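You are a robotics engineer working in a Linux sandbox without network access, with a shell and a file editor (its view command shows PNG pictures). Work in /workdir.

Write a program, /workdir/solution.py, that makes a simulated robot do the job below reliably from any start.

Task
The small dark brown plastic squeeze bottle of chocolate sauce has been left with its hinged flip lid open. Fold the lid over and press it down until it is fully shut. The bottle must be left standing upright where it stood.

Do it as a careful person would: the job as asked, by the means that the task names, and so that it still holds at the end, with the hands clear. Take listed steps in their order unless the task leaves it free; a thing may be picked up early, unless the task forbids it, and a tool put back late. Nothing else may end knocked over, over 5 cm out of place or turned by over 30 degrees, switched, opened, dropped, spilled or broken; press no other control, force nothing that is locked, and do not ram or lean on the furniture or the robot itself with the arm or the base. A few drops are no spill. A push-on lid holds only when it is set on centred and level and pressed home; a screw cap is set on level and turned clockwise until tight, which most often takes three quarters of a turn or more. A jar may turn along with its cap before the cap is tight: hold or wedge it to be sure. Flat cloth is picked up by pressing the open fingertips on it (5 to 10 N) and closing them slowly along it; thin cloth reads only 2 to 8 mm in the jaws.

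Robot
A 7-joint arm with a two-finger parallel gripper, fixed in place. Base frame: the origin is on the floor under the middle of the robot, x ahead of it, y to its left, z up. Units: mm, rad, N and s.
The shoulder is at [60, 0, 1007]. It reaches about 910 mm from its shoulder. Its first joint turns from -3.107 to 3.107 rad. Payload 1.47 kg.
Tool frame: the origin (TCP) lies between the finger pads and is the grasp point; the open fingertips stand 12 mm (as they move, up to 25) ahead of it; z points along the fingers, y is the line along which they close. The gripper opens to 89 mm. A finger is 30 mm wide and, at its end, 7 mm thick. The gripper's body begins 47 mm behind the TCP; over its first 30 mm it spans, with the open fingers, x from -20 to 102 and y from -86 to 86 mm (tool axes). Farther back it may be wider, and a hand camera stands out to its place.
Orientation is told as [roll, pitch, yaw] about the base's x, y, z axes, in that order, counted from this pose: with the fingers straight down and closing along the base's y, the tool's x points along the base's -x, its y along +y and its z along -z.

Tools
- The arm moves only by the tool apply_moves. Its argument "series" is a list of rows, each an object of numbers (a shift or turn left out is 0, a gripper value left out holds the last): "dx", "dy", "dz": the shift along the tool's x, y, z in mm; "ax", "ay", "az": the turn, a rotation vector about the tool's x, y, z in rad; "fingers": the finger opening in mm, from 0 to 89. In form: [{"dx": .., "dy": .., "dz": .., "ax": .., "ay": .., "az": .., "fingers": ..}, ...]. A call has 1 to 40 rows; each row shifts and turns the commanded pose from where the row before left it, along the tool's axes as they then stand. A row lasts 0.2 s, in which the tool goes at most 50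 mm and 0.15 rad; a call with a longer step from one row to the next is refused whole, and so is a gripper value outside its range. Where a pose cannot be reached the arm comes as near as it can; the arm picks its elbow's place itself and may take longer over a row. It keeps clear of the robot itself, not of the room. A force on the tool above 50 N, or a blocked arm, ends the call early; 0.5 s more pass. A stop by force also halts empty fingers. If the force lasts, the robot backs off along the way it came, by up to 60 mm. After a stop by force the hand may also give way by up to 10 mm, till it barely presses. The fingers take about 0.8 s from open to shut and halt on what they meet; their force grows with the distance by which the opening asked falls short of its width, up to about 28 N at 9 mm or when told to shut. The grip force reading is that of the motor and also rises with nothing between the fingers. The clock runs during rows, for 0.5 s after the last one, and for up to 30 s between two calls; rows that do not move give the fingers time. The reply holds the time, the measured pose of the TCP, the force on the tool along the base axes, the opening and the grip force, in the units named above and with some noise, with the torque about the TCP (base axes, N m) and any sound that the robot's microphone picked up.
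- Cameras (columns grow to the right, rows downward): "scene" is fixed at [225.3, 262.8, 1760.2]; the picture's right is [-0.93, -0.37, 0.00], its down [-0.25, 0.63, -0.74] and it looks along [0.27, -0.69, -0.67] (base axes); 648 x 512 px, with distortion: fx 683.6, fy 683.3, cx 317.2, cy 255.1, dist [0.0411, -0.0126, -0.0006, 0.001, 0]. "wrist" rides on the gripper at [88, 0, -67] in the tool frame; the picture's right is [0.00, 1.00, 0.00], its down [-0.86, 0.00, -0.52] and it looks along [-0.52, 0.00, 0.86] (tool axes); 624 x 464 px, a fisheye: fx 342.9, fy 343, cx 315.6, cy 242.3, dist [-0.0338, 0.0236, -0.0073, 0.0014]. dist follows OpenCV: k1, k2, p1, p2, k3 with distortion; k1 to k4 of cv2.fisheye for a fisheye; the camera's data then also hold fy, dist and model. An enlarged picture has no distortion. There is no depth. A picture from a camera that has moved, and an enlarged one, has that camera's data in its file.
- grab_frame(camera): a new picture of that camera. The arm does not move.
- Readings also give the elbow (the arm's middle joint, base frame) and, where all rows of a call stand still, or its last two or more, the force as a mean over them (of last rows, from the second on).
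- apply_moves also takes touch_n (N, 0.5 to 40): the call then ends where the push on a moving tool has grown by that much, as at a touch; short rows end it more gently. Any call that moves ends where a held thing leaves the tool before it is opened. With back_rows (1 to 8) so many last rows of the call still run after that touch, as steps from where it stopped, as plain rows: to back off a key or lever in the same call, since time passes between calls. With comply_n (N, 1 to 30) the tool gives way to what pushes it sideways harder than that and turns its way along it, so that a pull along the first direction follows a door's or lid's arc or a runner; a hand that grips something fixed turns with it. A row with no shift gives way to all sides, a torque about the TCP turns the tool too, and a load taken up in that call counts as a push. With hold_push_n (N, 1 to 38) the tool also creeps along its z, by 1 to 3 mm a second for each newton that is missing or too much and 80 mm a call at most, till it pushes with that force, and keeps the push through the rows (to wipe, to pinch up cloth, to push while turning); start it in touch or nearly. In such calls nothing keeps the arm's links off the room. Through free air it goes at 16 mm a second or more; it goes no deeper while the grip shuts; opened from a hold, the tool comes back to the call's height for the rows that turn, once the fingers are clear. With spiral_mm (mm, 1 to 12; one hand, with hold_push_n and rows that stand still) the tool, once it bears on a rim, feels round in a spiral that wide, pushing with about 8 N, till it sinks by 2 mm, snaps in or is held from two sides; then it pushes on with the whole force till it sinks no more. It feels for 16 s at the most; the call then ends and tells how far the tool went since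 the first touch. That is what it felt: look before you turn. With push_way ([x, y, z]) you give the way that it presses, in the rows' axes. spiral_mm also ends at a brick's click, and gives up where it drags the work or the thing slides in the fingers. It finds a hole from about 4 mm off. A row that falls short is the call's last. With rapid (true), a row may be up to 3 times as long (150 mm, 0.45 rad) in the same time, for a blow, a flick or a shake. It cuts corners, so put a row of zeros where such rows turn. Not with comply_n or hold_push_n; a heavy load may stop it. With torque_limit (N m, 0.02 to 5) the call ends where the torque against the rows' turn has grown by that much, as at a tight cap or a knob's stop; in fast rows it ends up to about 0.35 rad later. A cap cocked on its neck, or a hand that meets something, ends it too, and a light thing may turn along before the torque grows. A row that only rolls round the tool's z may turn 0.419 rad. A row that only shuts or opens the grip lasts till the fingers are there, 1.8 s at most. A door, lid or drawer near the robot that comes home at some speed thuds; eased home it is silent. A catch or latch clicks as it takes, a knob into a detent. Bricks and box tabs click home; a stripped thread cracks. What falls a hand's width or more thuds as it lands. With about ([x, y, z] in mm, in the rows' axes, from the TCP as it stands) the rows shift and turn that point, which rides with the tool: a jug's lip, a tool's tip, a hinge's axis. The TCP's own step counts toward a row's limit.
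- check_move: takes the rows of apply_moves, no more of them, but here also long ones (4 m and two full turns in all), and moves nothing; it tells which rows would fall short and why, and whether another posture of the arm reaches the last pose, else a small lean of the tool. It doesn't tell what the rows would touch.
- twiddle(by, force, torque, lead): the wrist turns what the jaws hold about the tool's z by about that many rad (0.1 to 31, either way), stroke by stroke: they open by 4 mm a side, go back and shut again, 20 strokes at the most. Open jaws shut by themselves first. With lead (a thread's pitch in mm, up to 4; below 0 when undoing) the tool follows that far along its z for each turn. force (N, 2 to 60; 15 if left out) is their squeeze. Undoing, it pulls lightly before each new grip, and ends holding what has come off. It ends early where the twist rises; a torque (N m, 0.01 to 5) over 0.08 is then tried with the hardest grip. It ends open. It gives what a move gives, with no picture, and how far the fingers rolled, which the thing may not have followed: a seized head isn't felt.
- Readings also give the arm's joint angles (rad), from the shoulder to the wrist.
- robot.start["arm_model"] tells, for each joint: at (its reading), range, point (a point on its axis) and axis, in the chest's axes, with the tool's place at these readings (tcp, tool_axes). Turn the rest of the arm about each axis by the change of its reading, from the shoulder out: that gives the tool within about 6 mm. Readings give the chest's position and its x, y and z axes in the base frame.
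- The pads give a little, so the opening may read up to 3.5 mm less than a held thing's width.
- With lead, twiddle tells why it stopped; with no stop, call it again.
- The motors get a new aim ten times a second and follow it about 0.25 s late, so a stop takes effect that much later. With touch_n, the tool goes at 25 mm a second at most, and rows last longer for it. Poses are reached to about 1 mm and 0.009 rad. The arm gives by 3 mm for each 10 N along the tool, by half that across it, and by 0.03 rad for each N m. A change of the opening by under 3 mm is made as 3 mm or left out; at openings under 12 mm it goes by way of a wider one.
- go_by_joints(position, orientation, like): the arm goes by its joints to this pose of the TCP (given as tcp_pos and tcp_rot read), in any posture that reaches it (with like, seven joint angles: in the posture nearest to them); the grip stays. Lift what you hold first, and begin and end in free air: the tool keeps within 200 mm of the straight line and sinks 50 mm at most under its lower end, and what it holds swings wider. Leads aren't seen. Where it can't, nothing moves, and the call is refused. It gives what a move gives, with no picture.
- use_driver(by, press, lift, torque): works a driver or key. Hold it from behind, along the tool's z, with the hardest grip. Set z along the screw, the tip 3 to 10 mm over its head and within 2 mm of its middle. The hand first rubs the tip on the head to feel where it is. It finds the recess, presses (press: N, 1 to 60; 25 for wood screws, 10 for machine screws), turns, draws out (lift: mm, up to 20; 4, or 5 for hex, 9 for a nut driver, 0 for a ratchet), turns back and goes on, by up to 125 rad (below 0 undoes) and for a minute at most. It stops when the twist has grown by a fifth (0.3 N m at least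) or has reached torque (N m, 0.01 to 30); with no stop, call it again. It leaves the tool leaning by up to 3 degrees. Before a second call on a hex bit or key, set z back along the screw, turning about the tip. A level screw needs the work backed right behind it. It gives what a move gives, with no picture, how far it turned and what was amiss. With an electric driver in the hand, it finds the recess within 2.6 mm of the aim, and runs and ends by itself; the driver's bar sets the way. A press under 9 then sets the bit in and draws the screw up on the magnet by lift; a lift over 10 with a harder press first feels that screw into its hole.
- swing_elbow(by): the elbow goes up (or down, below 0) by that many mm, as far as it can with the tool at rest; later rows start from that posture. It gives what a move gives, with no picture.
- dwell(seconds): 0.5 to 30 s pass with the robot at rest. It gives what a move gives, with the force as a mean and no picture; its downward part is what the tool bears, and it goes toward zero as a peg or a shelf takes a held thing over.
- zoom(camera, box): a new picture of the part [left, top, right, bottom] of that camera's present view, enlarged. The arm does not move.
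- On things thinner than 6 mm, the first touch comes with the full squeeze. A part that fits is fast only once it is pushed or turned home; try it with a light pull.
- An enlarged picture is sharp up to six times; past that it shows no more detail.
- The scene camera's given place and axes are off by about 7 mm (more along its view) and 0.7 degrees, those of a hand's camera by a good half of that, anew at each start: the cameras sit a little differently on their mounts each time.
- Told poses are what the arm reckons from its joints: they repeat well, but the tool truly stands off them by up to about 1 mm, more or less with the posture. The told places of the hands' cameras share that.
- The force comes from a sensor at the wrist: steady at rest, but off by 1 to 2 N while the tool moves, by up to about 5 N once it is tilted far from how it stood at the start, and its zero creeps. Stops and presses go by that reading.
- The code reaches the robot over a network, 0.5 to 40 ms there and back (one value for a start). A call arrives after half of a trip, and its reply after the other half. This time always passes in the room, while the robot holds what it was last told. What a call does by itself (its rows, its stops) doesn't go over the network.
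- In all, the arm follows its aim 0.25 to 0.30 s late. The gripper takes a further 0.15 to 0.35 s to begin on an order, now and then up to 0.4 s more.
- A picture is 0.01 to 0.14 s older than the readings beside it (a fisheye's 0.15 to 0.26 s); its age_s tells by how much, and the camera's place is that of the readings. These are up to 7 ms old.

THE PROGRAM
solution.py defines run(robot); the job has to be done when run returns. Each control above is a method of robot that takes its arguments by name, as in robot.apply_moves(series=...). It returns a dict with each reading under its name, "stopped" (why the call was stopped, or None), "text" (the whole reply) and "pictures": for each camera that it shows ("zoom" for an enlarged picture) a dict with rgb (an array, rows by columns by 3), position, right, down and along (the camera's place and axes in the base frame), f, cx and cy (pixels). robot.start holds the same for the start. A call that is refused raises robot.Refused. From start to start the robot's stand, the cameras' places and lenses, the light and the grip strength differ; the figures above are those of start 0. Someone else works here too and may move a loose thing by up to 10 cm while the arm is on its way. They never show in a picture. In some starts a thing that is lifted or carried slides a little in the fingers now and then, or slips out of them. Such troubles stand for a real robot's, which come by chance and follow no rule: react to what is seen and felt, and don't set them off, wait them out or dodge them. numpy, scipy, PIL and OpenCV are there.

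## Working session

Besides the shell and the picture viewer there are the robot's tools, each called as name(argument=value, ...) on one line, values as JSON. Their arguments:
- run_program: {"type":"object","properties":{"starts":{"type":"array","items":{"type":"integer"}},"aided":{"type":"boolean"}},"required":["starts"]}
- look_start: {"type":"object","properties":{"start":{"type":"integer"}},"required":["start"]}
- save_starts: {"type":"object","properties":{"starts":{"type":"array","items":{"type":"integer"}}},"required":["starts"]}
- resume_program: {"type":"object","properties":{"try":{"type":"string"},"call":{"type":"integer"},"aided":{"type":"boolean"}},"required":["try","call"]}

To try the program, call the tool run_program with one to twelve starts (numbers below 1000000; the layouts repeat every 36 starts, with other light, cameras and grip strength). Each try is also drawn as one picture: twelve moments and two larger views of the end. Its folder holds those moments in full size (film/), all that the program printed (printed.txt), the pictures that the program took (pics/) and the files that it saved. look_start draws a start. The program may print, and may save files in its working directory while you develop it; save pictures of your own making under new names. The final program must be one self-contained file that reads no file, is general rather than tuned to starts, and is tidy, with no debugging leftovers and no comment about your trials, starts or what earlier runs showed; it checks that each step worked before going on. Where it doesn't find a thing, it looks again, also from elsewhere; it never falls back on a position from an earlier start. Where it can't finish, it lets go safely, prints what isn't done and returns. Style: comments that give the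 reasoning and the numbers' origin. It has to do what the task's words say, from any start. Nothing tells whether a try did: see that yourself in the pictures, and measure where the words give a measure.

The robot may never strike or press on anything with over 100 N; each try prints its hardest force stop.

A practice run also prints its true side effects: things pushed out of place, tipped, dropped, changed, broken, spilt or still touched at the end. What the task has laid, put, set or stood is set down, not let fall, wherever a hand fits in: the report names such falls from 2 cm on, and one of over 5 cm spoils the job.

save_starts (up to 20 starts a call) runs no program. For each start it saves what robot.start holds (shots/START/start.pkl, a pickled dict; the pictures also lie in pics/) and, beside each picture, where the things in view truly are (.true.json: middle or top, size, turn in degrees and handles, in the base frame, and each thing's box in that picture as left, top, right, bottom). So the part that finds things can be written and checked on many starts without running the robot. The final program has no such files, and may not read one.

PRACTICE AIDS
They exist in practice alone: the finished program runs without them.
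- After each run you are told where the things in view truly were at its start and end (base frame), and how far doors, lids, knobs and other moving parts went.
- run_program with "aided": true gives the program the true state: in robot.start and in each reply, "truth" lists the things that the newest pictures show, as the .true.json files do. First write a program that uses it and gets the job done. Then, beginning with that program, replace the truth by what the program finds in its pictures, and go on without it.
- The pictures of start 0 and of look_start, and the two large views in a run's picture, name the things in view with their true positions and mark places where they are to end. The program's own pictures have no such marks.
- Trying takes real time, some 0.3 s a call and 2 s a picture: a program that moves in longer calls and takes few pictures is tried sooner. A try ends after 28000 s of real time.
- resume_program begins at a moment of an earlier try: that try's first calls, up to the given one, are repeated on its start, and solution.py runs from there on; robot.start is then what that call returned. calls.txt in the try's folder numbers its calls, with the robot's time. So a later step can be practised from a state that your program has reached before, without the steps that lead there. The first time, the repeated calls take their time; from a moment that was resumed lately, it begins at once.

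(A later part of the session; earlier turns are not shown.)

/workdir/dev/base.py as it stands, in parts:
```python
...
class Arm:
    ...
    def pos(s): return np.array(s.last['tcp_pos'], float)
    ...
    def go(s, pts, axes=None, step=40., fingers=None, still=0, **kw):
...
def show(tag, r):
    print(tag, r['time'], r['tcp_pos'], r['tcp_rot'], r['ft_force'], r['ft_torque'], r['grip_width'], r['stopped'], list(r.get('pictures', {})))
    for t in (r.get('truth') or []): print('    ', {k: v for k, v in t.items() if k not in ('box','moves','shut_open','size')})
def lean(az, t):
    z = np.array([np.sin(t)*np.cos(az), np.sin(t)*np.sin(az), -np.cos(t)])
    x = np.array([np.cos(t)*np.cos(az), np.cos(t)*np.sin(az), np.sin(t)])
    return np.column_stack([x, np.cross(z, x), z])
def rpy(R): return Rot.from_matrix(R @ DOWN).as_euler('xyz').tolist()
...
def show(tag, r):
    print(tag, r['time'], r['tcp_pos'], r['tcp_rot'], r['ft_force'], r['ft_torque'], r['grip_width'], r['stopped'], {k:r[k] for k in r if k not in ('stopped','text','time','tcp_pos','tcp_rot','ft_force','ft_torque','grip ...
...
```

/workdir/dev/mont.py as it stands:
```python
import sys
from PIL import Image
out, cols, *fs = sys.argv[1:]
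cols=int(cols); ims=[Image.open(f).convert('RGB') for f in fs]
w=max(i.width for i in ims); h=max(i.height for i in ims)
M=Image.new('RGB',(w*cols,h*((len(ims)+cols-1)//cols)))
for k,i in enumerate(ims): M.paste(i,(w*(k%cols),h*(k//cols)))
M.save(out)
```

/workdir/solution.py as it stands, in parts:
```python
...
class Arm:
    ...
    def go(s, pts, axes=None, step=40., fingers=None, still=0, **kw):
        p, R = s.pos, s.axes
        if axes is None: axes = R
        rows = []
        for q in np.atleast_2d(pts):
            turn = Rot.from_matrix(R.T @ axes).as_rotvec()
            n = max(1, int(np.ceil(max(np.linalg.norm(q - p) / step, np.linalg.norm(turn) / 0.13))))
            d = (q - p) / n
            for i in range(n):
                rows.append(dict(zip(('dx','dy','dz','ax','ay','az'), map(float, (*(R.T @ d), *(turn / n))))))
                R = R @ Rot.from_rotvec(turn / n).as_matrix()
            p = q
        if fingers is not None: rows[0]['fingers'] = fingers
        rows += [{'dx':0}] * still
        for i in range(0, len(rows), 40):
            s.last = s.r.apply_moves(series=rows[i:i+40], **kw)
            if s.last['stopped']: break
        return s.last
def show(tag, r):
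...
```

```bash
cd /workdir; for d in $(ls -d runs/* | tail -3); do echo $d; grep -v -E '^(time|tcp_|ft_|mean f|grip_|joint|elbow|chest)' $d/printed.txt | cut -c1-230; done
```

```text
runs/006_start1
       {'pivot': [670.0, -231.0, 1067.0], 'now': 120.0, 'c': [670.0, -250.0, 983.0], 'tilt': 0, 'yaw': 0.0}
hover 6.0 [627.2, -250.5, 1157.7] [0.31, -0.11, 0.04] None []       {'pivot': [670.0, -231.0, 1067.0], 'now': 120.0, 'c': [670.0, -250.0, 983.0], 'tilt': 0, 'yaw': 0.0}
over 7.4 [676.4, -237.4, 1134.8] [0.28, 0.07, 0.01] None []       {'pivot': [670.0, -231.0, 1067.0], 'now': 120.0, 'c': [670.0, -250.0, 983.0], 'tilt': 0, 'yaw': 0.0}
behind 9.6 [677.3, -237.2, 1087.7] [-0.03, 0.12, 0.07] None []       {'pivot': [670.0, -231.0, 1067.0], 'now': 120.0, 'c': [670.0, -250.0, 983.0], 'tilt': 0, 'yaw': 0.0}
fold 16.5 [677.1, -299.3, 1099.4] [-0.1, 0.2, 0.1] None []       {'pivot': [670.0, -231.0, 1067.0], 'now': 15.6, 'c': [670.0, -250.0, 983.0], 'tilt': 0, 'yaw': 0.0}
dn 22.4 [671.2, -258.2, 1116.4] [0.01, 0.12, 0.07] None []
touch 25.2 [671.6, -258.8, 1106.3] [-0.2, 0.4, 1.3] stopped in row 11: the force on the tool changed by as much as was asked; the commanded pose now lies on the row's line, as far along as the tool got ["stopped in row 11: the for
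press 26.9 [671.5, -258.8, 1106.0] [-1.0, -0.29, 3.99] None []
press 28.4 [671.4, -258.9, 1105.8] [-0.88, -0.23, 6.88] None []
press 30.0 [671.2, -258.9, 1105.5] [-1.53, 0.22, 9.61] None []
press 31.6 [671.4, -259.1, 1105.3] [-0.56, 0.65, 12.49] None []
press 33.2 [671.3, -259.2, 1105.2] [-0.8, 0.96, 14.59] None []
press 34.8 [671.4, -258.9, 1105.0] [1.69, 0.22, 17.26] None []
press 36.4 [671.4, -259.7, 1103.3] [1.54, -0.42, 19.24] None ['heard: click']
heard: click
       {'pivot': [670.0, -231.0, 1067.0], 'now': -0.0, 'c': [670.0, -250.0, 983.0], 'tilt': 0, 'yaw': 0.0}
up 38.6 [672.2, -255.2, 1135.5] [-0.07, 0.14, 0.13] None []       {'pivot': [670.0, -231.0, 1067.0], 'now': -0.0, 'c': [670.0, -250.0, 983.0], 'tilt': 0, 'yaw': 0.0}
runs/006_start2
       {'pivot': [620.0, -131.0, 1067.0], 'now': 120.0, 'c': [620.0, -150.0, 983.0], 'tilt': 0, 'yaw': 0.0}
hover 5.5 [576.9, -149.4, 1156.3] [0.07, -1.68, 0.7] None []       {'pivot': [620.0, -131.0, 1067.0], 'now': 120.0, 'c': [620.0, -150.0, 983.0], 'tilt': 0, 'yaw': 0.0}
over 6.9 [627.2, -136.9, 1135.1] [0.2, -1.47, 0.66] None []       {'pivot': [620.0, -131.0, 1067.0], 'now': 120.0, 'c': [620.0, -150.0, 983.0], 'tilt': 0, 'yaw': 0.0}
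behind 9.2 [627.0, -137.1, 1087.6] [-0.1, -1.53, 0.68] None []       {'pivot': [620.0, -131.0, 1067.0], 'now': 120.0, 'c': [620.0, -150.0, 983.0], 'tilt': 0, 'yaw': 0.0}
fold 16.0 [627.1, -199.5, 1100.1] [-0.2, -1.4, 0.6] None []       {'pivot': [620.0, -131.0, 1067.0], 'now': 16.0, 'c': [620.0, -150.0, 983.0], 'tilt': 0, 'yaw': 0.0}
dn 21.6 [622.1, -157.8, 1116.1] [-0.22, -1.36, 0.63] None []
touch 24.3 [621.8, -158.2, 1106.7] [-0.5, -1.3, 1.6] stopped in row 11: the force on the tool changed by as much as was asked; the commanded pose now lies on the row's line, as far along as the tool got ["stopped in row 11: the fo
press 25.9 [621.8, -158.4, 1106.4] [-0.39, -1.15, 4.53] None []
press 27.5 [622.0, -158.4, 1106.2] [-1.32, -0.97, 7.6] None []
press 29.1 [621.9, -158.3, 1106.0] [-1.35, -0.84, 10.59] None []
press 30.7 [622.1, -158.8, 1105.8] [-1.97, -0.69, 13.62] None []
press 32.3 [622.2, -158.4, 1105.4] [-1.3, -0.75, 16.64] None []
press 33.9 [622.0, -158.5, 1105.3] [-2.06, -0.64, 18.86] None []
press 35.5 [622.0, -159.3, 1103.5] [-2.13, -0.52, 20.79] None ['heard: click']
heard: click
       {'pivot': [620.0, -131.0, 1067.0], 'now': -0.0, 'c': [620.0, -150.0, 983.0], 'tilt': 0, 'yaw': 0.0}
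up 37.8 [622.4, -155.5, 1135.7] [-0.57, -1.47, 0.36] None []       {'pivot': [620.0, -131.0, 1067.0], 'now': -0.0, 'c': [620.0, -150.0, 983.0], 'tilt': 0, 'yaw': 0.0}
runs/006_start3
       {'pivot': [620.0, -231.0, 1067.0], 'now': 120.0, 'c': [620.0, -250.0, 983.0], 'tilt': 0, 'yaw': 0.0}
hover 5.9 [577.6, -249.6, 1156.5] [0.0, -0.28, -1.03] None []       {'pivot': [620.0, -231.0, 1067.0], 'now': 120.0, 'c': [620.0, -250.0, 983.0], 'tilt': 0, 'yaw': 0.0}
over 7.2 [626.4, -237.7, 1135.1] [-0.16, 0.11, -0.93] None []       {'pivot': [620.0, -231.0, 1067.0], 'now': 120.0, 'c': [620.0, -250.0, 983.0], 'tilt': 0, 'yaw': 0.0}
behind 9.4 [626.8, -237.0, 1088.4] [-0.57, 0.16, -0.66] None []       {'pivot': [620.0, -231.0, 1067.0], 'now': 120.0, 'c': [620.0, -250.0, 983.0], 'tilt': 0, 'yaw': 0.0}
fold 16.2 [627.3, -299.1, 1099.7] [-0.7, -0.1, -0.7] None []       {'pivot': [620.0, -231.0, 1067.0], 'now': 15.3, 'c': [620.0, -250.0, 983.0], 'tilt': 0, 'yaw': 0.0}
dn 21.8 [621.9, -258.4, 1116.5] [-0.46, 0.16, -0.85] None []
touch 24.6 [621.5, -258.6, 1106.5] [-0.7, 0.4, 0.4] stopped in row 11: the force on the tool changed by as much as was asked; the commanded pose now lies on the row's line, as far along as the tool got ["stopped in row 11: the for
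press 26.2 [621.4, -258.7, 1106.2] [-0.93, 0.72, 2.92] None []
press 27.7 [621.6, -258.9, 1105.8] [-0.76, -0.21, 5.93] None []
press 29.3 [621.8, -258.9, 1105.4] [-0.59, -0.16, 9.04] None []
press 30.8 [621.7, -259.3, 1103.6] [-1.44, 0.18, 10.26] None ['heard: click']
heard: click
       {'pivot': [620.0, -231.0, 1067.0], 'now': 0.0, 'c': [620.0, -250.0, 983.0], 'tilt': 0, 'yaw': 0.0}
up 33.0 [621.8, -255.7, 1145.0] [-0.54, 0.06, -0.46] None []       {'pivot': [620.0, -231.0, 1067.0], 'now': -0.0, 'c': [620.0, -250.0, 983.0], 'tilt': 0, 'yaw': 0.0}
```

```bash
cd /workdir; cat >> dev/base.py <<'EOF'
CAM=np.array([88,0,-67.]); VIEW=np.array([-0.5168,0,0.8561])
def look_pose(p, R, d): return p - R @ (CAM + VIEW*d)
LOG=[]
def snap(robot, a, tag, box=None, cam='wrist'):
    r = robot.zoom(camera=cam, box=box) if box else robot.grab_frame(camera=cam)
    pic = r['pictures']['zoom' if box else cam]
    LOG.append(dict(tag=tag, pic=pic, pos=a.pos, axes=a.axes, width=a.last['grip_width'], truth=r.get('truth')))
    pickle.dump(LOG, open('log.pkl','wb'))
    out={}
    for t in r.get('truth') or []:
        if 'lid' in t['name'] and 'choc' in t['name']: out['pivot']=t['pivot']; out['now']=t['now']; out['axis']=t['axis']
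        elif 'choc' in t['name']: out['c']=t['centre']; out['tilt']=t['tilt']; out['yaw']=t['yaw']
    return out
EOF
cat dev/base.py > solution.py; cat >> solution.py <<'EOF'
def run(robot):
    a = Arm(robot)
    r = robot.go_by_joints(position=[450,-120,1250], orientation=rpy(lean(-0.3,np.radians(55))), like=[-0.3,-0.3,0,1.6,0,1.0,0]); a.last = r; t=snap(robot,a,'survey')
    c = np.array(t['pivot']) + [0,-19,-1]
    for k,(az,tilt) in enumerate([(0,30),(0,65),(0,100),(-0.8,90),(-1.4,90),(-1.4,60),(0,45),(0.9,70)]):
        R = lean(az, np.radians(tilt))
        p = look_pose(c, R, 220)
        a.go([a.pos+[0,0,60], p+[0,0,60]], R); r = a.go(p, R, still=2); show('v', r); print()
        snap(robot,a,f'v{k}')
        snap(robot,a,f'z{k}',box=[315-70,242-70,315+70,242+70])
        if k in (2,4): snap(robot,a,f'b{k}',box=[315-130,242-50,315+130,242+210])
    snap(robot,a,'fl',box=[90,280,250,440]); snap(robot,a,'fr',box=[400,280,560,440])
EOF
```

```text
(no output)
```

run_program(starts=[1], aided=true)

```text
start 1: the program ran to its end; ended at 40 s after 38 calls; force stops 0; side effects: none; picture: runs/007_start1/film.png
truly, at the start (base frame, mm): chocolate sauce bottle flip lid middle [670.0, -219.0, 1083.0], turned to 120.0 degrees (shut 0.0, open 150.0)
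truly, at the end (base frame, mm): chocolate sauce bottle flip lid middle [670.0, -219.0, 1083.0], turned to 120.0 degrees (shut 0.0, open 150.0); chocolate sauce bottle middle [670.0, -250.0, 983.0], turned 0.0 degrees; sponge middle [800.0, -450.0, 916.0]
truly, parts that move: chocolate sauce bottle flip lid turns from 0 (shut) to 150 (open) degrees: 120 at the start, 120 to 120 on the way, 120 at the end
v 9.6 [632.0, -251.7, 1182.8] [-0.06, 0.1, -0.05] None []
v 13.1 [571.2, -251.1, 1140.3] [-0.28, 0.17, -0.07] None []
v 16.6 [546.1, -249.8, 1070.2] [-0.31, 0.22, -0.06] None []
v 22.2 [585.7, -163.5, 1091.8] [-0.18, 0.2, -0.17] None []
v 26.7 [650.4, -130.4, 1090.9] [-0.25, 0.17, -0.26] None []
v 30.4 [654.5, -158.8, 1148.7] [-0.2, 0.25, -0.25] None []
v 35.4 [602.4, -249.9, 1170.1] [-0.04, 0.03, -0.21] None []
v 40.2 [604.3, -331.8, 1131.2] [-0.19, 0.17, -0.35] None []
```

```bash
cd /workdir; d=$(ls -d runs/* | tail -1); ls $d; python3 dev/mont.py pics/a.png 4 $d/pics/*zoom.png
```

```text
calls.txt
film
film.png
log.pkl
pics
printed.txt
solution.py
```

View /workdir/pics/a.png

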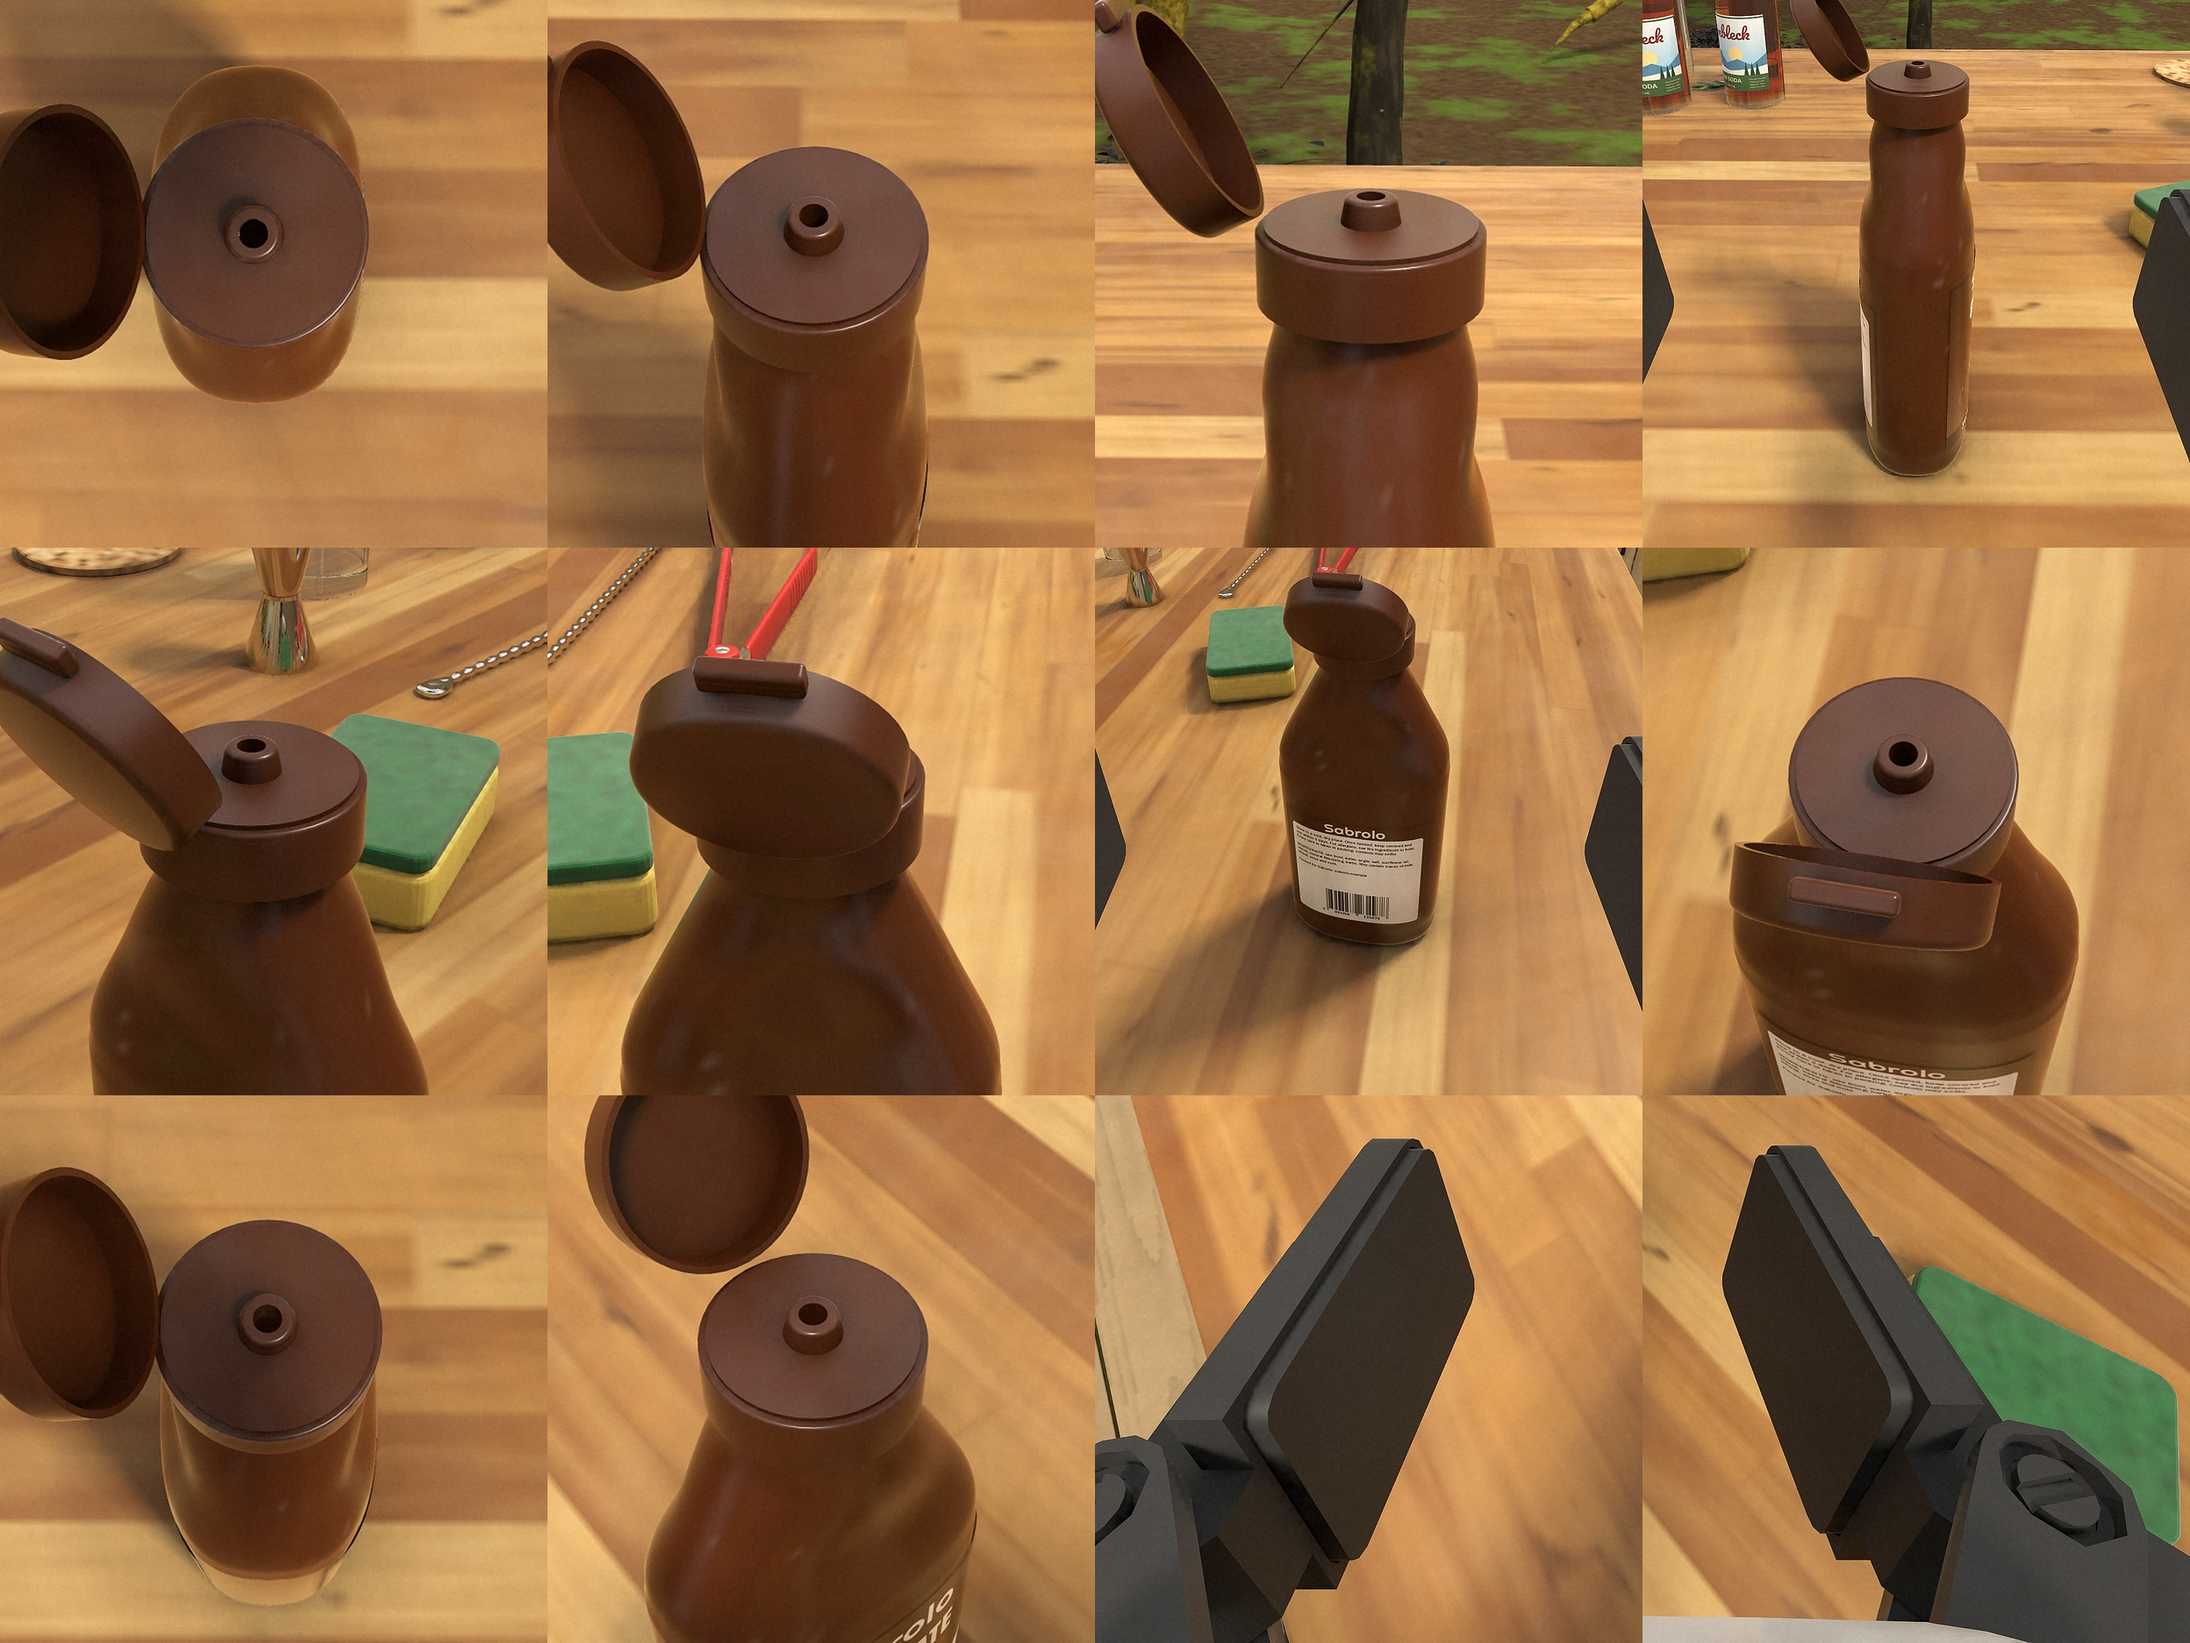

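```bash
cd /workdir; cat dev/base.py > solution.py; cat >> solution.py <<'EOF'
def run(robot):
    a = Arm(robot); seen=[]; notes=[]
    def see(tag, zoom=None):
        t=snap(robot,a,tag)
        if zoom: snap(robot,a,tag+'z',box=zoom)
        if 'pivot' not in t: return seen[-1]
        key=(t['pivot'],t['axis'])
        if not seen or key!=(seen[-1]['pivot'],seen[-1]['axis']): notes.append((tag,a.last['time'],key))
        seen.append(t); return t
    def frame(t):
        h=np.array(t['axis']); az=np.arctan2(-h[1],-h[0]); return np.array(t['pivot']), lean(az,np.radians(30)), np.array([-np.sin(az),np.cos(az),0])
    Z=np.array([0,0,1.])
    notes.append([t['pivot'] for t in robot.start['truth'] if 'pivot' in t])
    r = robot.go_by_joints(position=[430,0,1260], orientation=rpy(lean(0,np.radians(60))), like=[0,-0.8,0,2.3,0,0.6,0]); a.last = r
    a.go(a.pos, still=1)
    t=see('survey')
    for attempt in range(3):
        pv,R,o=frame(t); c=pv-19*o-Z
        a.go(look_pose(c+10*o,R,200), R, still=2); t=see('top',[215,142,415,342])
        if np.linalg.norm(np.array(t['pivot'])-pv)>3: continue
        P = R @ [-15,-44.35,12]
        a.go([pv + 42*o+55*Z - P], R); a.go(pv + 42*o+3*Z - P, R, step=12, still=2); t=see('behind')
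        if np.linalg.norm(np.array(t['pivot'])-pv)<3: break
        a.go(a.pos+70*Z)
    path = [(30,10),(22,17),(15,23),(8,27)] + [(-27*np.cos(q)+9*np.sin(q), 27*np.sin(q)+9*np.cos(q)) for q in np.radians([75,60,45,30,15])]
    a.go([pv + s*o+h*Z - P for s,h in path], R, step=3, still=1)
    a.go([a.pos+40*Z, look_pose(c,R,200)], R, fingers=None, still=2); t=see('folded',[215,142,415,342]); notes.append(t['now'])
    pv,R,o=frame(t); c=pv-19*o-Z
    P = R @ [-15,0,23]
    a.go(a.pos, R, fingers=0, still=4)
    a.go(pv -27*o+35*Z - P, R, step=15, still=2); t=see('above')
    r = a.go(a.pos -40*Z, R, step=2.5, touch_n=4); z0=a.pos[2]
    for z in range(20):
        r = a.go(a.pos + [0, 0, -3], R, step=1.5, still=2)
        if r['ft_force'][2] > 44 or 'click' in r['text'] or r['stopped']: break
    notes.append(('click' in r['text'], r['ft_force'], round(z0-a.pos[2],1)))
    a.go(a.pos+30*Z, R, step=8)
    a.go(look_pose(c,R,200), R, still=2); t=see('shut',[215,142,415,342])
    R=lean(np.arctan2(-o[0],o[1]),np.radians(70)); a.go(look_pose(c,R,200), R, still=2); t=see('side',[215,142,415,342])
    print(notes)
EOF
```

```text
(no output)
```

run_program(starts=[0,4,5,6,7,8,9,10,11,12,13,14], aided=true)

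```text
start 0: the program ran to its end; ended at 52 s after 45 calls; force stops 0; side effects: none; picture: runs/008_start0/film.png
truly, at the start (base frame, mm): chocolate sauce bottle flip lid middle [670.0, -169.0, 1083.0], turned to 120.0 degrees (shut 0.0, open 150.0)
truly, at the end (base frame, mm): chocolate sauce bottle flip lid middle [670.0, -169.0, 1083.0], turned to 120.0 degrees (shut 0.0, open 150.0); chocolate sauce bottle middle [670.0, -200.0, 983.0], turned 0.0 degrees; sponge middle [800.0, -400.0, 916.0]
truly, parts that move: chocolate sauce bottle flip lid turns from 0 (shut) to 150 (open) degrees: 120 at the start, 120 to 120 on the way, 120 at the end
[[[670.0, -181.0, 1067.0]], ('survey', 6.4, ([670.0, -181.0, 1067.0], [-1.0, 0.0, 0.0])), 120.0, (False, [-0.2, 0.1, 0.0], np.float64(60.2))]

start 4: the program ran to its end; ended at 36 s after 34 calls; force stops 0; side effects: chocolate sauce tipped; chocolate sauce was pushed out of place; chocolate sauce lid is still touched; picture: runs/008_start4/film.png
truly, at the start (base frame, mm): chocolate sauce bottle flip lid middle [620.0, -169.0, 1083.0], turned to 120.0 degrees (shut 0.0, open 150.0)
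truly, at the end (base frame, mm): chocolate sauce bottle flip lid middle [531.0, -199.0, 1107.0], turned to 101.2 degrees (shut 0.0, open 150.0); chocolate sauce bottle middle [598.0, -204.0, 1025.0], turned 0.0 degrees; sponge middle [750.0, -400.0, 916.0]
truly, parts that move: chocolate sauce bottle flip lid turns from 0 (shut) to 150 (open) degrees: 120 at the start, 88.5 to 120 on the way, 101.2 at the end
[[[620.0, -181.0, 1067.0]], ('survey', 5.5, ([620.0, -181.0, 1067.0], [-1.0, 0.0, 0.0])), 120.0, ('above', 16.2, ([621.0, -198.0, 1070.0], [-1.0, 0.0, 0.0])), (False, [3.8, 0.9, 45.9], np.float64(4.6)), ('shut', 33.5, ([598.0, -200.0, 1098.0], [-1.0, 0.01, 0.0])), ('side', 35.8, ([543.0, -202.0, 1092.0], [-0.77, 0.0, -0.64]))]

start 5: the program ran to its end; ended at 53 s after 45 calls; force stops 0; side effects: none; picture: runs/008_start5/film.png
truly, at the start (base frame, mm): chocolate sauce bottle flip lid middle [670.0, -168.0, 1083.0], turned to 120.0 degrees (shut 0.0, open 150.0); chocolate sauce bottle middle [670.0, -200.0, 983.0], turned 0.0 degrees
truly, at the end (base frame, mm): chocolate sauce bottle flip lid middle [670.0, -168.0, 1083.0], turned to 120.0 degrees (shut 0.0, open 150.0); chocolate sauce bottle middle [670.0, -200.0, 983.0], turned 0.0 degrees; sponge middle [800.0, -400.0, 916.0]
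truly, parts that move: chocolate sauce bottle flip lid turns from 0 (shut) to 150 (open) degrees: 120 at the start, 120 to 120 on the way, 120 at the end
[[[670.0, -181.0, 1067.0]], ('survey', 6.9, ([670.0, -181.0, 1067.0], [-1.0, 0.0, 0.0])), 120.0, (False, [0.0, 0.5, 0.0], np.float64(60.3))]

start 6: the program ran to its end; ended at 51 s after 45 calls; force stops 0; side effects: none; picture: runs/008_start6/film.png
truly, at the start (base frame, mm): chocolate sauce bottle flip lid middle [670.0, -219.0, 1083.0], turned to 120.0 degrees (shut 0.0, open 150.0)
truly, at the end (base frame, mm): chocolate sauce bottle flip lid middle [670.0, -219.0, 1083.0], turned to 120.0 degrees (shut 0.0, open 150.0); chocolate sauce bottle middle [670.0, -250.0, 983.0], turned 0.0 degrees; sponge middle [800.0, -450.0, 916.0]
truly, parts that move: chocolate sauce bottle flip lid turns from 0 (shut) to 150 (open) degrees: 120 at the start, 120 to 120 on the way, 120 at the end
[[[670.0, -231.0, 1067.0]], ('survey', 5.7, ([670.0, -231.0, 1067.0], [-1.0, 0.0, 0.0])), 120.0, (False, [-0.1, 0.1, 0.2], np.float64(59.6))]

start 7: the program ran to its end; ended at 42 s after 33 calls; force stops 0; side effects: none; picture: runs/008_start7/film.png
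truly, at the start (base frame, mm): chocolate sauce bottle flip lid middle [620.0, -119.0, 1083.0], turned to 120.0 degrees (shut 0.0, open 150.0)
truly, at the end (base frame, mm): chocolate sauce bottle flip lid middle [620.0, -150.0, 1071.0], turned to -0.0 degrees (shut 0.0, open 150.0); chocolate sauce bottle middle [620.0, -150.0, 983.0], turned 0.0 degrees; sponge middle [750.0, -350.0, 916.0]
truly, parts that move: chocolate sauce bottle flip lid turns from 0 (shut) to 150 (open) degrees: 120 at the start, 0 to 120 on the way, -0 at the end
[[[620.0, -131.0, 1067.0]], ('survey', 7.0, ([620.0, -131.0, 1067.0], [-1.0, 0.0, 0.0])), 71.6, (False, [6.0, -4.7, 45.2], np.float64(2.1)), ('shut', 39.4, ([619.0, -131.0, 1067.0], [-1.0, 0.0, 0.0]))]

start 8: the program ran to its end; ended at 41 s after 36 calls; force stops 0; side effects: none; picture: runs/008_start8/film.png
truly, at the start (base frame, mm): chocolate sauce bottle flip lid middle [620.0, -219.0, 1083.0], turned to 120.0 degrees (shut 0.0, open 150.0); chocolate sauce bottle middle [620.0, -250.0, 983.0], turned 0.0 degrees
truly, at the end (base frame, mm): chocolate sauce bottle flip lid middle [620.0, -219.0, 1083.0], turned to 120.0 degrees (shut 0.0, open 150.0); chocolate sauce bottle middle [620.0, -250.0, 983.0], turned 0.0 degrees; sponge middle [750.0, -450.0, 916.0]
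truly, parts that move: chocolate sauce bottle flip lid turns from 0 (shut) to 150 (open) degrees: 120 at the start, 120 to 120 on the way, 120 at the end
[[[620.0, -231.0, 1067.0]], ('survey', 6.8, ([620.0, -231.0, 1067.0], [-1.0, 0.0, 0.0])), 120.0, (False, [-3.3, -1.9, 47.5], np.float64(4.1))]

start 9: the program ran to its end; ended at 35 s after 34 calls; force stops 0; side effects: chocolate sauce tipped; chocolate sauce was pushed out of place; chocolate sauce lid is still touched; picture: runs/008_start9/film.png
truly, at the start (base frame, mm): chocolate sauce bottle flip lid middle [620.0, -169.0, 1083.0], turned to 120.0 degrees (shut 0.0, open 150.0)
truly, at the end (base frame, mm): chocolate sauce bottle flip lid middle [530.0, -200.0, 1105.0], turned to 98.4 degrees (shut 0.0, open 150.0); chocolate sauce bottle middle [598.0, -210.0, 1024.0], turned 0.0 degrees; sponge middle [750.0, -400.0, 916.0]
truly, parts that move: chocolate sauce bottle flip lid turns from 0 (shut) to 150 (open) degrees: 120 at the start, 85.3 to 120 on the way, 98.4 at the end
[[[620.0, -181.0, 1067.0]], ('survey', 5.8, ([620.0, -181.0, 1067.0], [-1.0, 0.0, 0.0])), 120.0, ('above', 16.3, ([620.0, -199.0, 1070.0], [-1.0, 0.0, 0.0])), (False, [1.0, 2.8, 48.3], np.float64(3.5)), ('shut', 33.0, ([599.0, -201.0, 1093.0], [-1.0, 0.01, 0.01])), ('side', 35.2, ([543.0, -204.0, 1090.0], [-0.77, 0.0, -0.64]))]

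start 10: the program ran to its end; ended at 56 s after 45 calls; force stops 0; side effects: none; picture: runs/008_start10/film.png
truly, at the start (base frame, mm): chocolate sauce bottle flip lid middle [670.0, -169.0, 1083.0], turned to 120.0 degrees (shut 0.0, open 150.0); chocolate sauce bottle middle [670.0, -200.0, 983.0], turned 0.0 degrees
truly, at the end (base frame, mm): chocolate sauce bottle flip lid middle [670.0, -169.0, 1083.0], turned to 120.0 degrees (shut 0.0, open 150.0); chocolate sauce bottle middle [670.0, -200.0, 983.0], turned 0.0 degrees; sponge middle [800.0, -400.0, 916.0]
truly, parts that move: chocolate sauce bottle flip lid turns from 0 (shut) to 150 (open) degrees: 120 at the start, 120 to 120 on the way, 120 at the end
[[[670.0, -181.0, 1067.0]], ('survey', 10.6, ([670.0, -181.0, 1067.0], [-1.0, 0.0, 0.0])), 120.0, (False, [0.2, -0.1, 0.3], np.float64(60.5))]

start 11: the program ran to its end; ended at 52 s after 45 calls; force stops 0; side effects: none; picture: runs/008_start11/film.png
truly, at the start (base frame, mm): chocolate sauce bottle flip lid middle [670.0, -219.0, 1083.0], turned to 120.0 degrees (shut 0.0, open 150.0)
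truly, at the end (base frame, mm): chocolate sauce bottle flip lid middle [670.0, -219.0, 1083.0], turned to 120.0 degrees (shut 0.0, open 150.0); chocolate sauce bottle middle [670.0, -250.0, 983.0], turned 0.0 degrees; sponge middle [800.0, -450.0, 916.0]
truly, parts that move: chocolate sauce bottle flip lid turns from 0 (shut) to 150 (open) degrees: 120 at the start, 120 to 120 on the way, 120 at the end
[[[670.0, -231.0, 1067.0]], ('survey', 6.7, ([670.0, -231.0, 1067.0], [-1.0, 0.0, 0.0])), 120.0, (False, [-0.2, -0.1, -0.1], np.float64(61.1))]

start 12: the program ran to its end; ended at 35 s after 28 calls; force stops 0; side effects: none; picture: runs/008_start12/film.png
truly, at the start (base frame, mm): chocolate sauce bottle flip lid middle [620.0, -119.0, 1083.0], turned to 120.0 degrees (shut 0.0, open 150.0)
truly, at the end (base frame, mm): chocolate sauce bottle flip lid middle [620.0, -150.0, 1071.0], turned to -0.0 degrees (shut 0.0, open 150.0); chocolate sauce bottle middle [620.0, -150.0, 983.0], turned 0.0 degrees; sponge middle [750.0, -350.0, 916.0]
truly, parts that move: chocolate sauce bottle flip lid turns from 0 (shut) to 150 (open) degrees: 120 at the start, -0 to 120 on the way, -0 at the end
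[[[620.0, -131.0, 1067.0]], ('survey', 6.6, ([620.0, -131.0, 1067.0], [-1.0, 0.0, 0.0])), 68.8, (True, [2.3, -2.5, 17.2], np.float64(3.1))]

start 13: the program ran to its end; ended at 41 s after 35 calls; force stops 0; side effects: none; picture: runs/008_start13/film.png
truly, at the start (base frame, mm): chocolate sauce bottle flip lid middle [620.0, -218.0, 1083.0], turned to 120.0 degrees (shut 0.0, open 150.0); chocolate sauce bottle middle [620.0, -250.0, 983.0], turned 0.0 degrees
truly, at the end (base frame, mm): chocolate sauce bottle flip lid middle [620.0, -217.0, 1081.0], turned to 124.6 degrees (shut 0.0, open 150.0); chocolate sauce bottle middle [620.0, -250.0, 983.0], turned 0.0 degrees; sponge middle [750.0, -450.0, 916.0]
truly, parts that move: chocolate sauce bottle flip lid turns from 0 (shut) to 150 (open) degrees: 120 at the start, 120 to 124.6 on the way, 124.6 at the end
[[[620.0, -231.0, 1067.0]], ('survey', 7.0, ([620.0, -231.0, 1067.0], [-1.0, 0.0, 0.0])), 120.0, (False, [-2.4, -0.7, 44.9], np.float64(3.7))]

start 14: the program ran to its end; ended at 38 s after 34 calls; force stops 0; side effects: chocolate sauce tipped; chocolate sauce was pushed out of place; chocolate sauce lid is still touched; picture: runs/008_start14/film.png
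truly, at the start (base frame, mm): chocolate sauce bottle flip lid middle [620.0, -168.0, 1083.0], turned to 120.0 degrees (shut 0.0, open 150.0); chocolate sauce bottle middle [620.0, -200.0, 983.0], turned 0.0 degrees
truly, at the end (base frame, mm): chocolate sauce bottle flip lid middle [530.0, -200.0, 1107.0], turned to 101.7 degrees (shut 0.0, open 150.0); chocolate sauce bottle middle [597.0, -205.0, 1026.0], turned 0.0 degrees; sponge middle [750.0, -400.0, 916.0]
truly, parts that move: chocolate sauce bottle flip lid turns from 0 (shut) to 150 (open) degrees: 120 at the start, 92.2 to 120 on the way, 101.7 at the end
[[[620.0, -181.0, 1067.0]], ('survey', 7.5, ([620.0, -181.0, 1067.0], [-1.0, 0.0, 0.0])), 120.0, ('above', 17.8, ([620.0, -198.0, 1071.0], [-1.0, 0.0, 0.0])), (False, [0.9, 7.1, 46.9], np.float64(3.0)), ('shut', 35.3, ([597.0, -199.0, 1097.0], [-1.0, 0.01, 0.0])), ('side', 37.8, ([542.0, -204.0, 1092.0], [-0.77, -0.01, -0.64]))]
```

```bash
cd /workdir; python3 -c "
import pickle,numpy as np
np.set_printoptions(precision=2,suppress=True)
for s in (0,4,12):
  print(s)
  for e in pickle.load(open(f'runs/008_start{s}/log.pkl','rb')):
    if not e['tag'].endswith('z'): print(e['tag'],e['pos'],e['axes'][:,2],e['axes'][:,1],e['width'])
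"; head -14 runs/008_start0/calls.txt | tr '\n' ';'
```

```text
0
survey [ 430.1   -0.2 1260.1] [ 0.87  0.   -0.5 ] [ 0. -1.  0.] 88.7
top [ 600.3 -162.4 1177.1] [ 0.56  0.   -0.83] [-0. -1. -0.] 88.7
behind [ 611.8 -164.6 1163.6] [ 0.56 -0.   -0.83] [-0.01 -1.   -0.  ] 88.7
folded [ 614.9 -170.2 1157.7] [ 0.56 -0.   -0.83] [-0.01 -1.   -0.  ] 88.7
above [ 615.4 -171.1 1155.4] [ 0.56 -0.01 -0.83] [-0.01 -1.    0.  ] 0.0
shut [ 620.8 -180.8 1114.5] [ 0.5   0.   -0.87] [ 0. -1. -0.] 0.0
side [ 577.  -200.8 1116.1] [ 0.94 -0.01 -0.34] [-0. -1.  0.] 0.0
4
survey [ 430.2    0.  1260. ] [ 0.86  0.   -0.5 ] [ 0. -1.  0.] 88.8
top [ 578.3 -187.3 1163.6] [ 0.51 -0.   -0.86] [-0. -1.  0.] 88.8
behind [ 627.  -183.2 1087.7] [ 0.5   0.01 -0.86] [-0.   -1.   -0.01] 88.8
folded [ 624.6 -195.5 1100.2] [ 0.5  -0.01 -0.86] [-0.   -1.    0.01] 88.8
above [ 623.8 -194.6 1100.1] [ 0.5  -0.   -0.87] [-0. -1.  0.] 8.4
shut [ 600.8 -196.9 1126.1] [ 0.49  0.   -0.87] [-0.01 -1.   -0.01] 8.4
side [ 526.8 -199.4 1115.1] [ 0.94  0.01 -0.35] [ 0. -1. -0.] 8.4
12
survey [ 430.     0.3 1260.3] [ 0.87  0.   -0.5 ] [ 0. -1. -0.] 88.7
top [ 580.6 -140.6 1163.9] [ 0.5  -0.   -0.87] [-0. -1.  0.] 88.7
behind [ 628.5 -134.  1088.6] [ 0.5   0.   -0.87] [-0. -1. -0.] 88.7
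folded [ 625.  -176.7 1114.3] [ 0.5  -0.01 -0.86] [-0.   -1.    0.01] 88.7
above [ 620.9 -157.9 1129.7] [ 0.5   0.   -0.87] [ 0. -1. -0.] 0.0
shut [ 582.1 -150.1 1164.2] [ 0.5   0.   -0.87] [ 0. -1. -0.] 0.0
side [ 526.9 -150.1 1115.4] [ 0.94 -0.   -0.34] [-0. -1. -0.] 0.0
1 5.5 s go_by_joints;2 6.4 s apply_moves;3 6.5 s grab_frame;4 8.4 s apply_moves;5 8.5 s grab_frame;6 8.5 s zoom;7 9.3 s apply_moves;8 10.3 s apply_moves;9 10.4 s grab_frame;10 12.0 s apply_moves;11 13.1 s apply_moves;12 13.9 s apply_moves;13 13.9 s grab_frame;14 13.9 s zoom;
```

View /workdir/runs/008_start4/film.png

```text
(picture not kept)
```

```bash
cd /workdir; cp solution.py dev/collect1.py; cat dev/base.py > solution.py; cat >> solution.py <<'EOF'
def run(robot):
    a = Arm(robot)
    c=np.array([670,-200,1066.]); o=np.array([0,1,0.]); R=lean(0,np.radians(30))
    def brief(r): print(' | '.join(l for l in r['text'].split('\n') if not l.startswith(('time','ft_','mean f','grip_','chest','joints allow'))))
    r = robot.go_by_joints(position=[430,0,1260], orientation=rpy(lean(0,np.radians(60))), like=[0,-0.8,0,2.3,0,0.6,0]); a.last = r; brief(r)
    r=a.go(look_pose(c+10*o,R,200), R, still=2); brief(r)
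    r=a.go(look_pose(c+10*o,R,200), R, still=2); brief(r)
    r = robot.go_by_joints(position=look_pose(c+10*o,R,200).tolist(), orientation=rpy(R), like=[-0.3,0.2,0,1.5,0,0.9,-0.3]); a.last = r; brief(r)
    P = R @ [-15,-44.35,12]
    r=a.go(c+61*o+[0,0,60]-P, R); brief(r)
    r=a.go(c+[0,0,60]-P, R); brief(r)
EOF
```

```text
(no output)
```

run_program(starts=[0], aided=true)

```text
start 0: the program ran to its end; ended at 16 s after 6 calls; force stops 0; side effects: none; picture: runs/009_start0/film.png
truly, at the start (base frame, mm): chocolate sauce bottle flip lid middle [670.0, -169.0, 1083.0], turned to 120.0 degrees (shut 0.0, open 150.0)
truly, at the end (base frame, mm): chocolate sauce bottle flip lid middle [670.0, -169.0, 1083.0], turned to 120.0 degrees (shut 0.0, open 150.0); chocolate sauce bottle middle [670.0, -200.0, 983.0], turned 0.0 degrees; sponge middle [800.0, -400.0, 916.0]; spirit measure middle [950.0, -500.0, 944.0], turned -90.0 degrees
truly, parts that move: chocolate sauce bottle flip lid turns from 0 (shut) to 150 (open) degrees: 120 at the start, 120 to 120 on the way, 120 at the end
tcp_pos: [430.0, -0.1, 1260.0] | tcp_rot: [0.005, 1.049, -3.133] | joint angles: [1.234, -0.75, -0.384, 1.988, 2.068, -1.162, -2.222] | elbow: [24.2, -160.9, 1254.8]
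tcp_pos: [601.7, -163.8, 1176.3] | tcp_rot: [-0.007, 0.597, 3.134] | joint angles: [2.426, -0.918, -1.286, 0.635, 1.751, -1.646, -3.06] | elbow: [261.9, -108.9, 1196.0] | out of reach, approached as far as the arm can: row 7 (row 7: joint 6, 7 at its end (1 is at the shoulder); short by 5.0 mm and 0.017 rad)
tcp_pos: [603.2, -164.7, 1174.8] | tcp_rot: [-0.007, 0.599, 3.134] | joint angles: [2.423, -0.923, -1.285, 0.642, 1.751, -1.641, -3.058] | elbow: [262.0, -110.0, 1195.9] | out of reach, approached as far as the arm can: row 1 (row 1: joint 6, 7 at its end (1 is at the shoulder); short by 19.0 mm and 0.035 rad)
tcp_pos: [631.0, -190.2, 1163.9] | tcp_rot: [0.0, 0.525, -3.138] | joint angles: [-0.475, 0.063, 0.094, 1.595, 0.22, 1.002, -0.457] | elbow: [124.9, -27.9, 1296.0]
tcp_pos: [677.5, -183.6, 1143.8] | tcp_rot: [-0.004, 0.524, 3.134] | joint angles: [-0.431, 0.206, 0.106, 1.477, 0.173, 0.97, -0.389] | elbow: [163.2, -41.1, 1283.1]
tcp_pos: [677.3, -243.7, 1144.3] | tcp_rot: [-0.002, 0.522, -3.138] | joint angles: [-0.504, 0.3, 0.08, 1.34, 0.222, 1.035, -0.506] | elbow: [181.9, -62.0, 1271.0]
```

```bash
cd /workdir; python3 - <<'EOF'
s=open('dev/collect1.py').read()
s=s.replace("position=[430,0,1260], orientation=rpy(lean(0,np.radians(60))), like=[0,-0.8,0,2.3,0,0.6,0]); a.last = r","position=[510,0,1300], orientation=rpy(lean(0,np.radians(50))), like=[0,-0.4,0,1.8,0,0.8,0]); a.last = r; notes.append(r['joint angles'])")
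s=s.replace("            if s.last['stopped']: break\n","            assert 'out of reach' not in s.last['text'], s.last['text']\n            if s.last['stopped']: break\n")
open('solution.py','w').write(s); open('dev/collect1.py','w').write(s)
EOF
rm -rf runs/008_*
```

```text
(no output)
```

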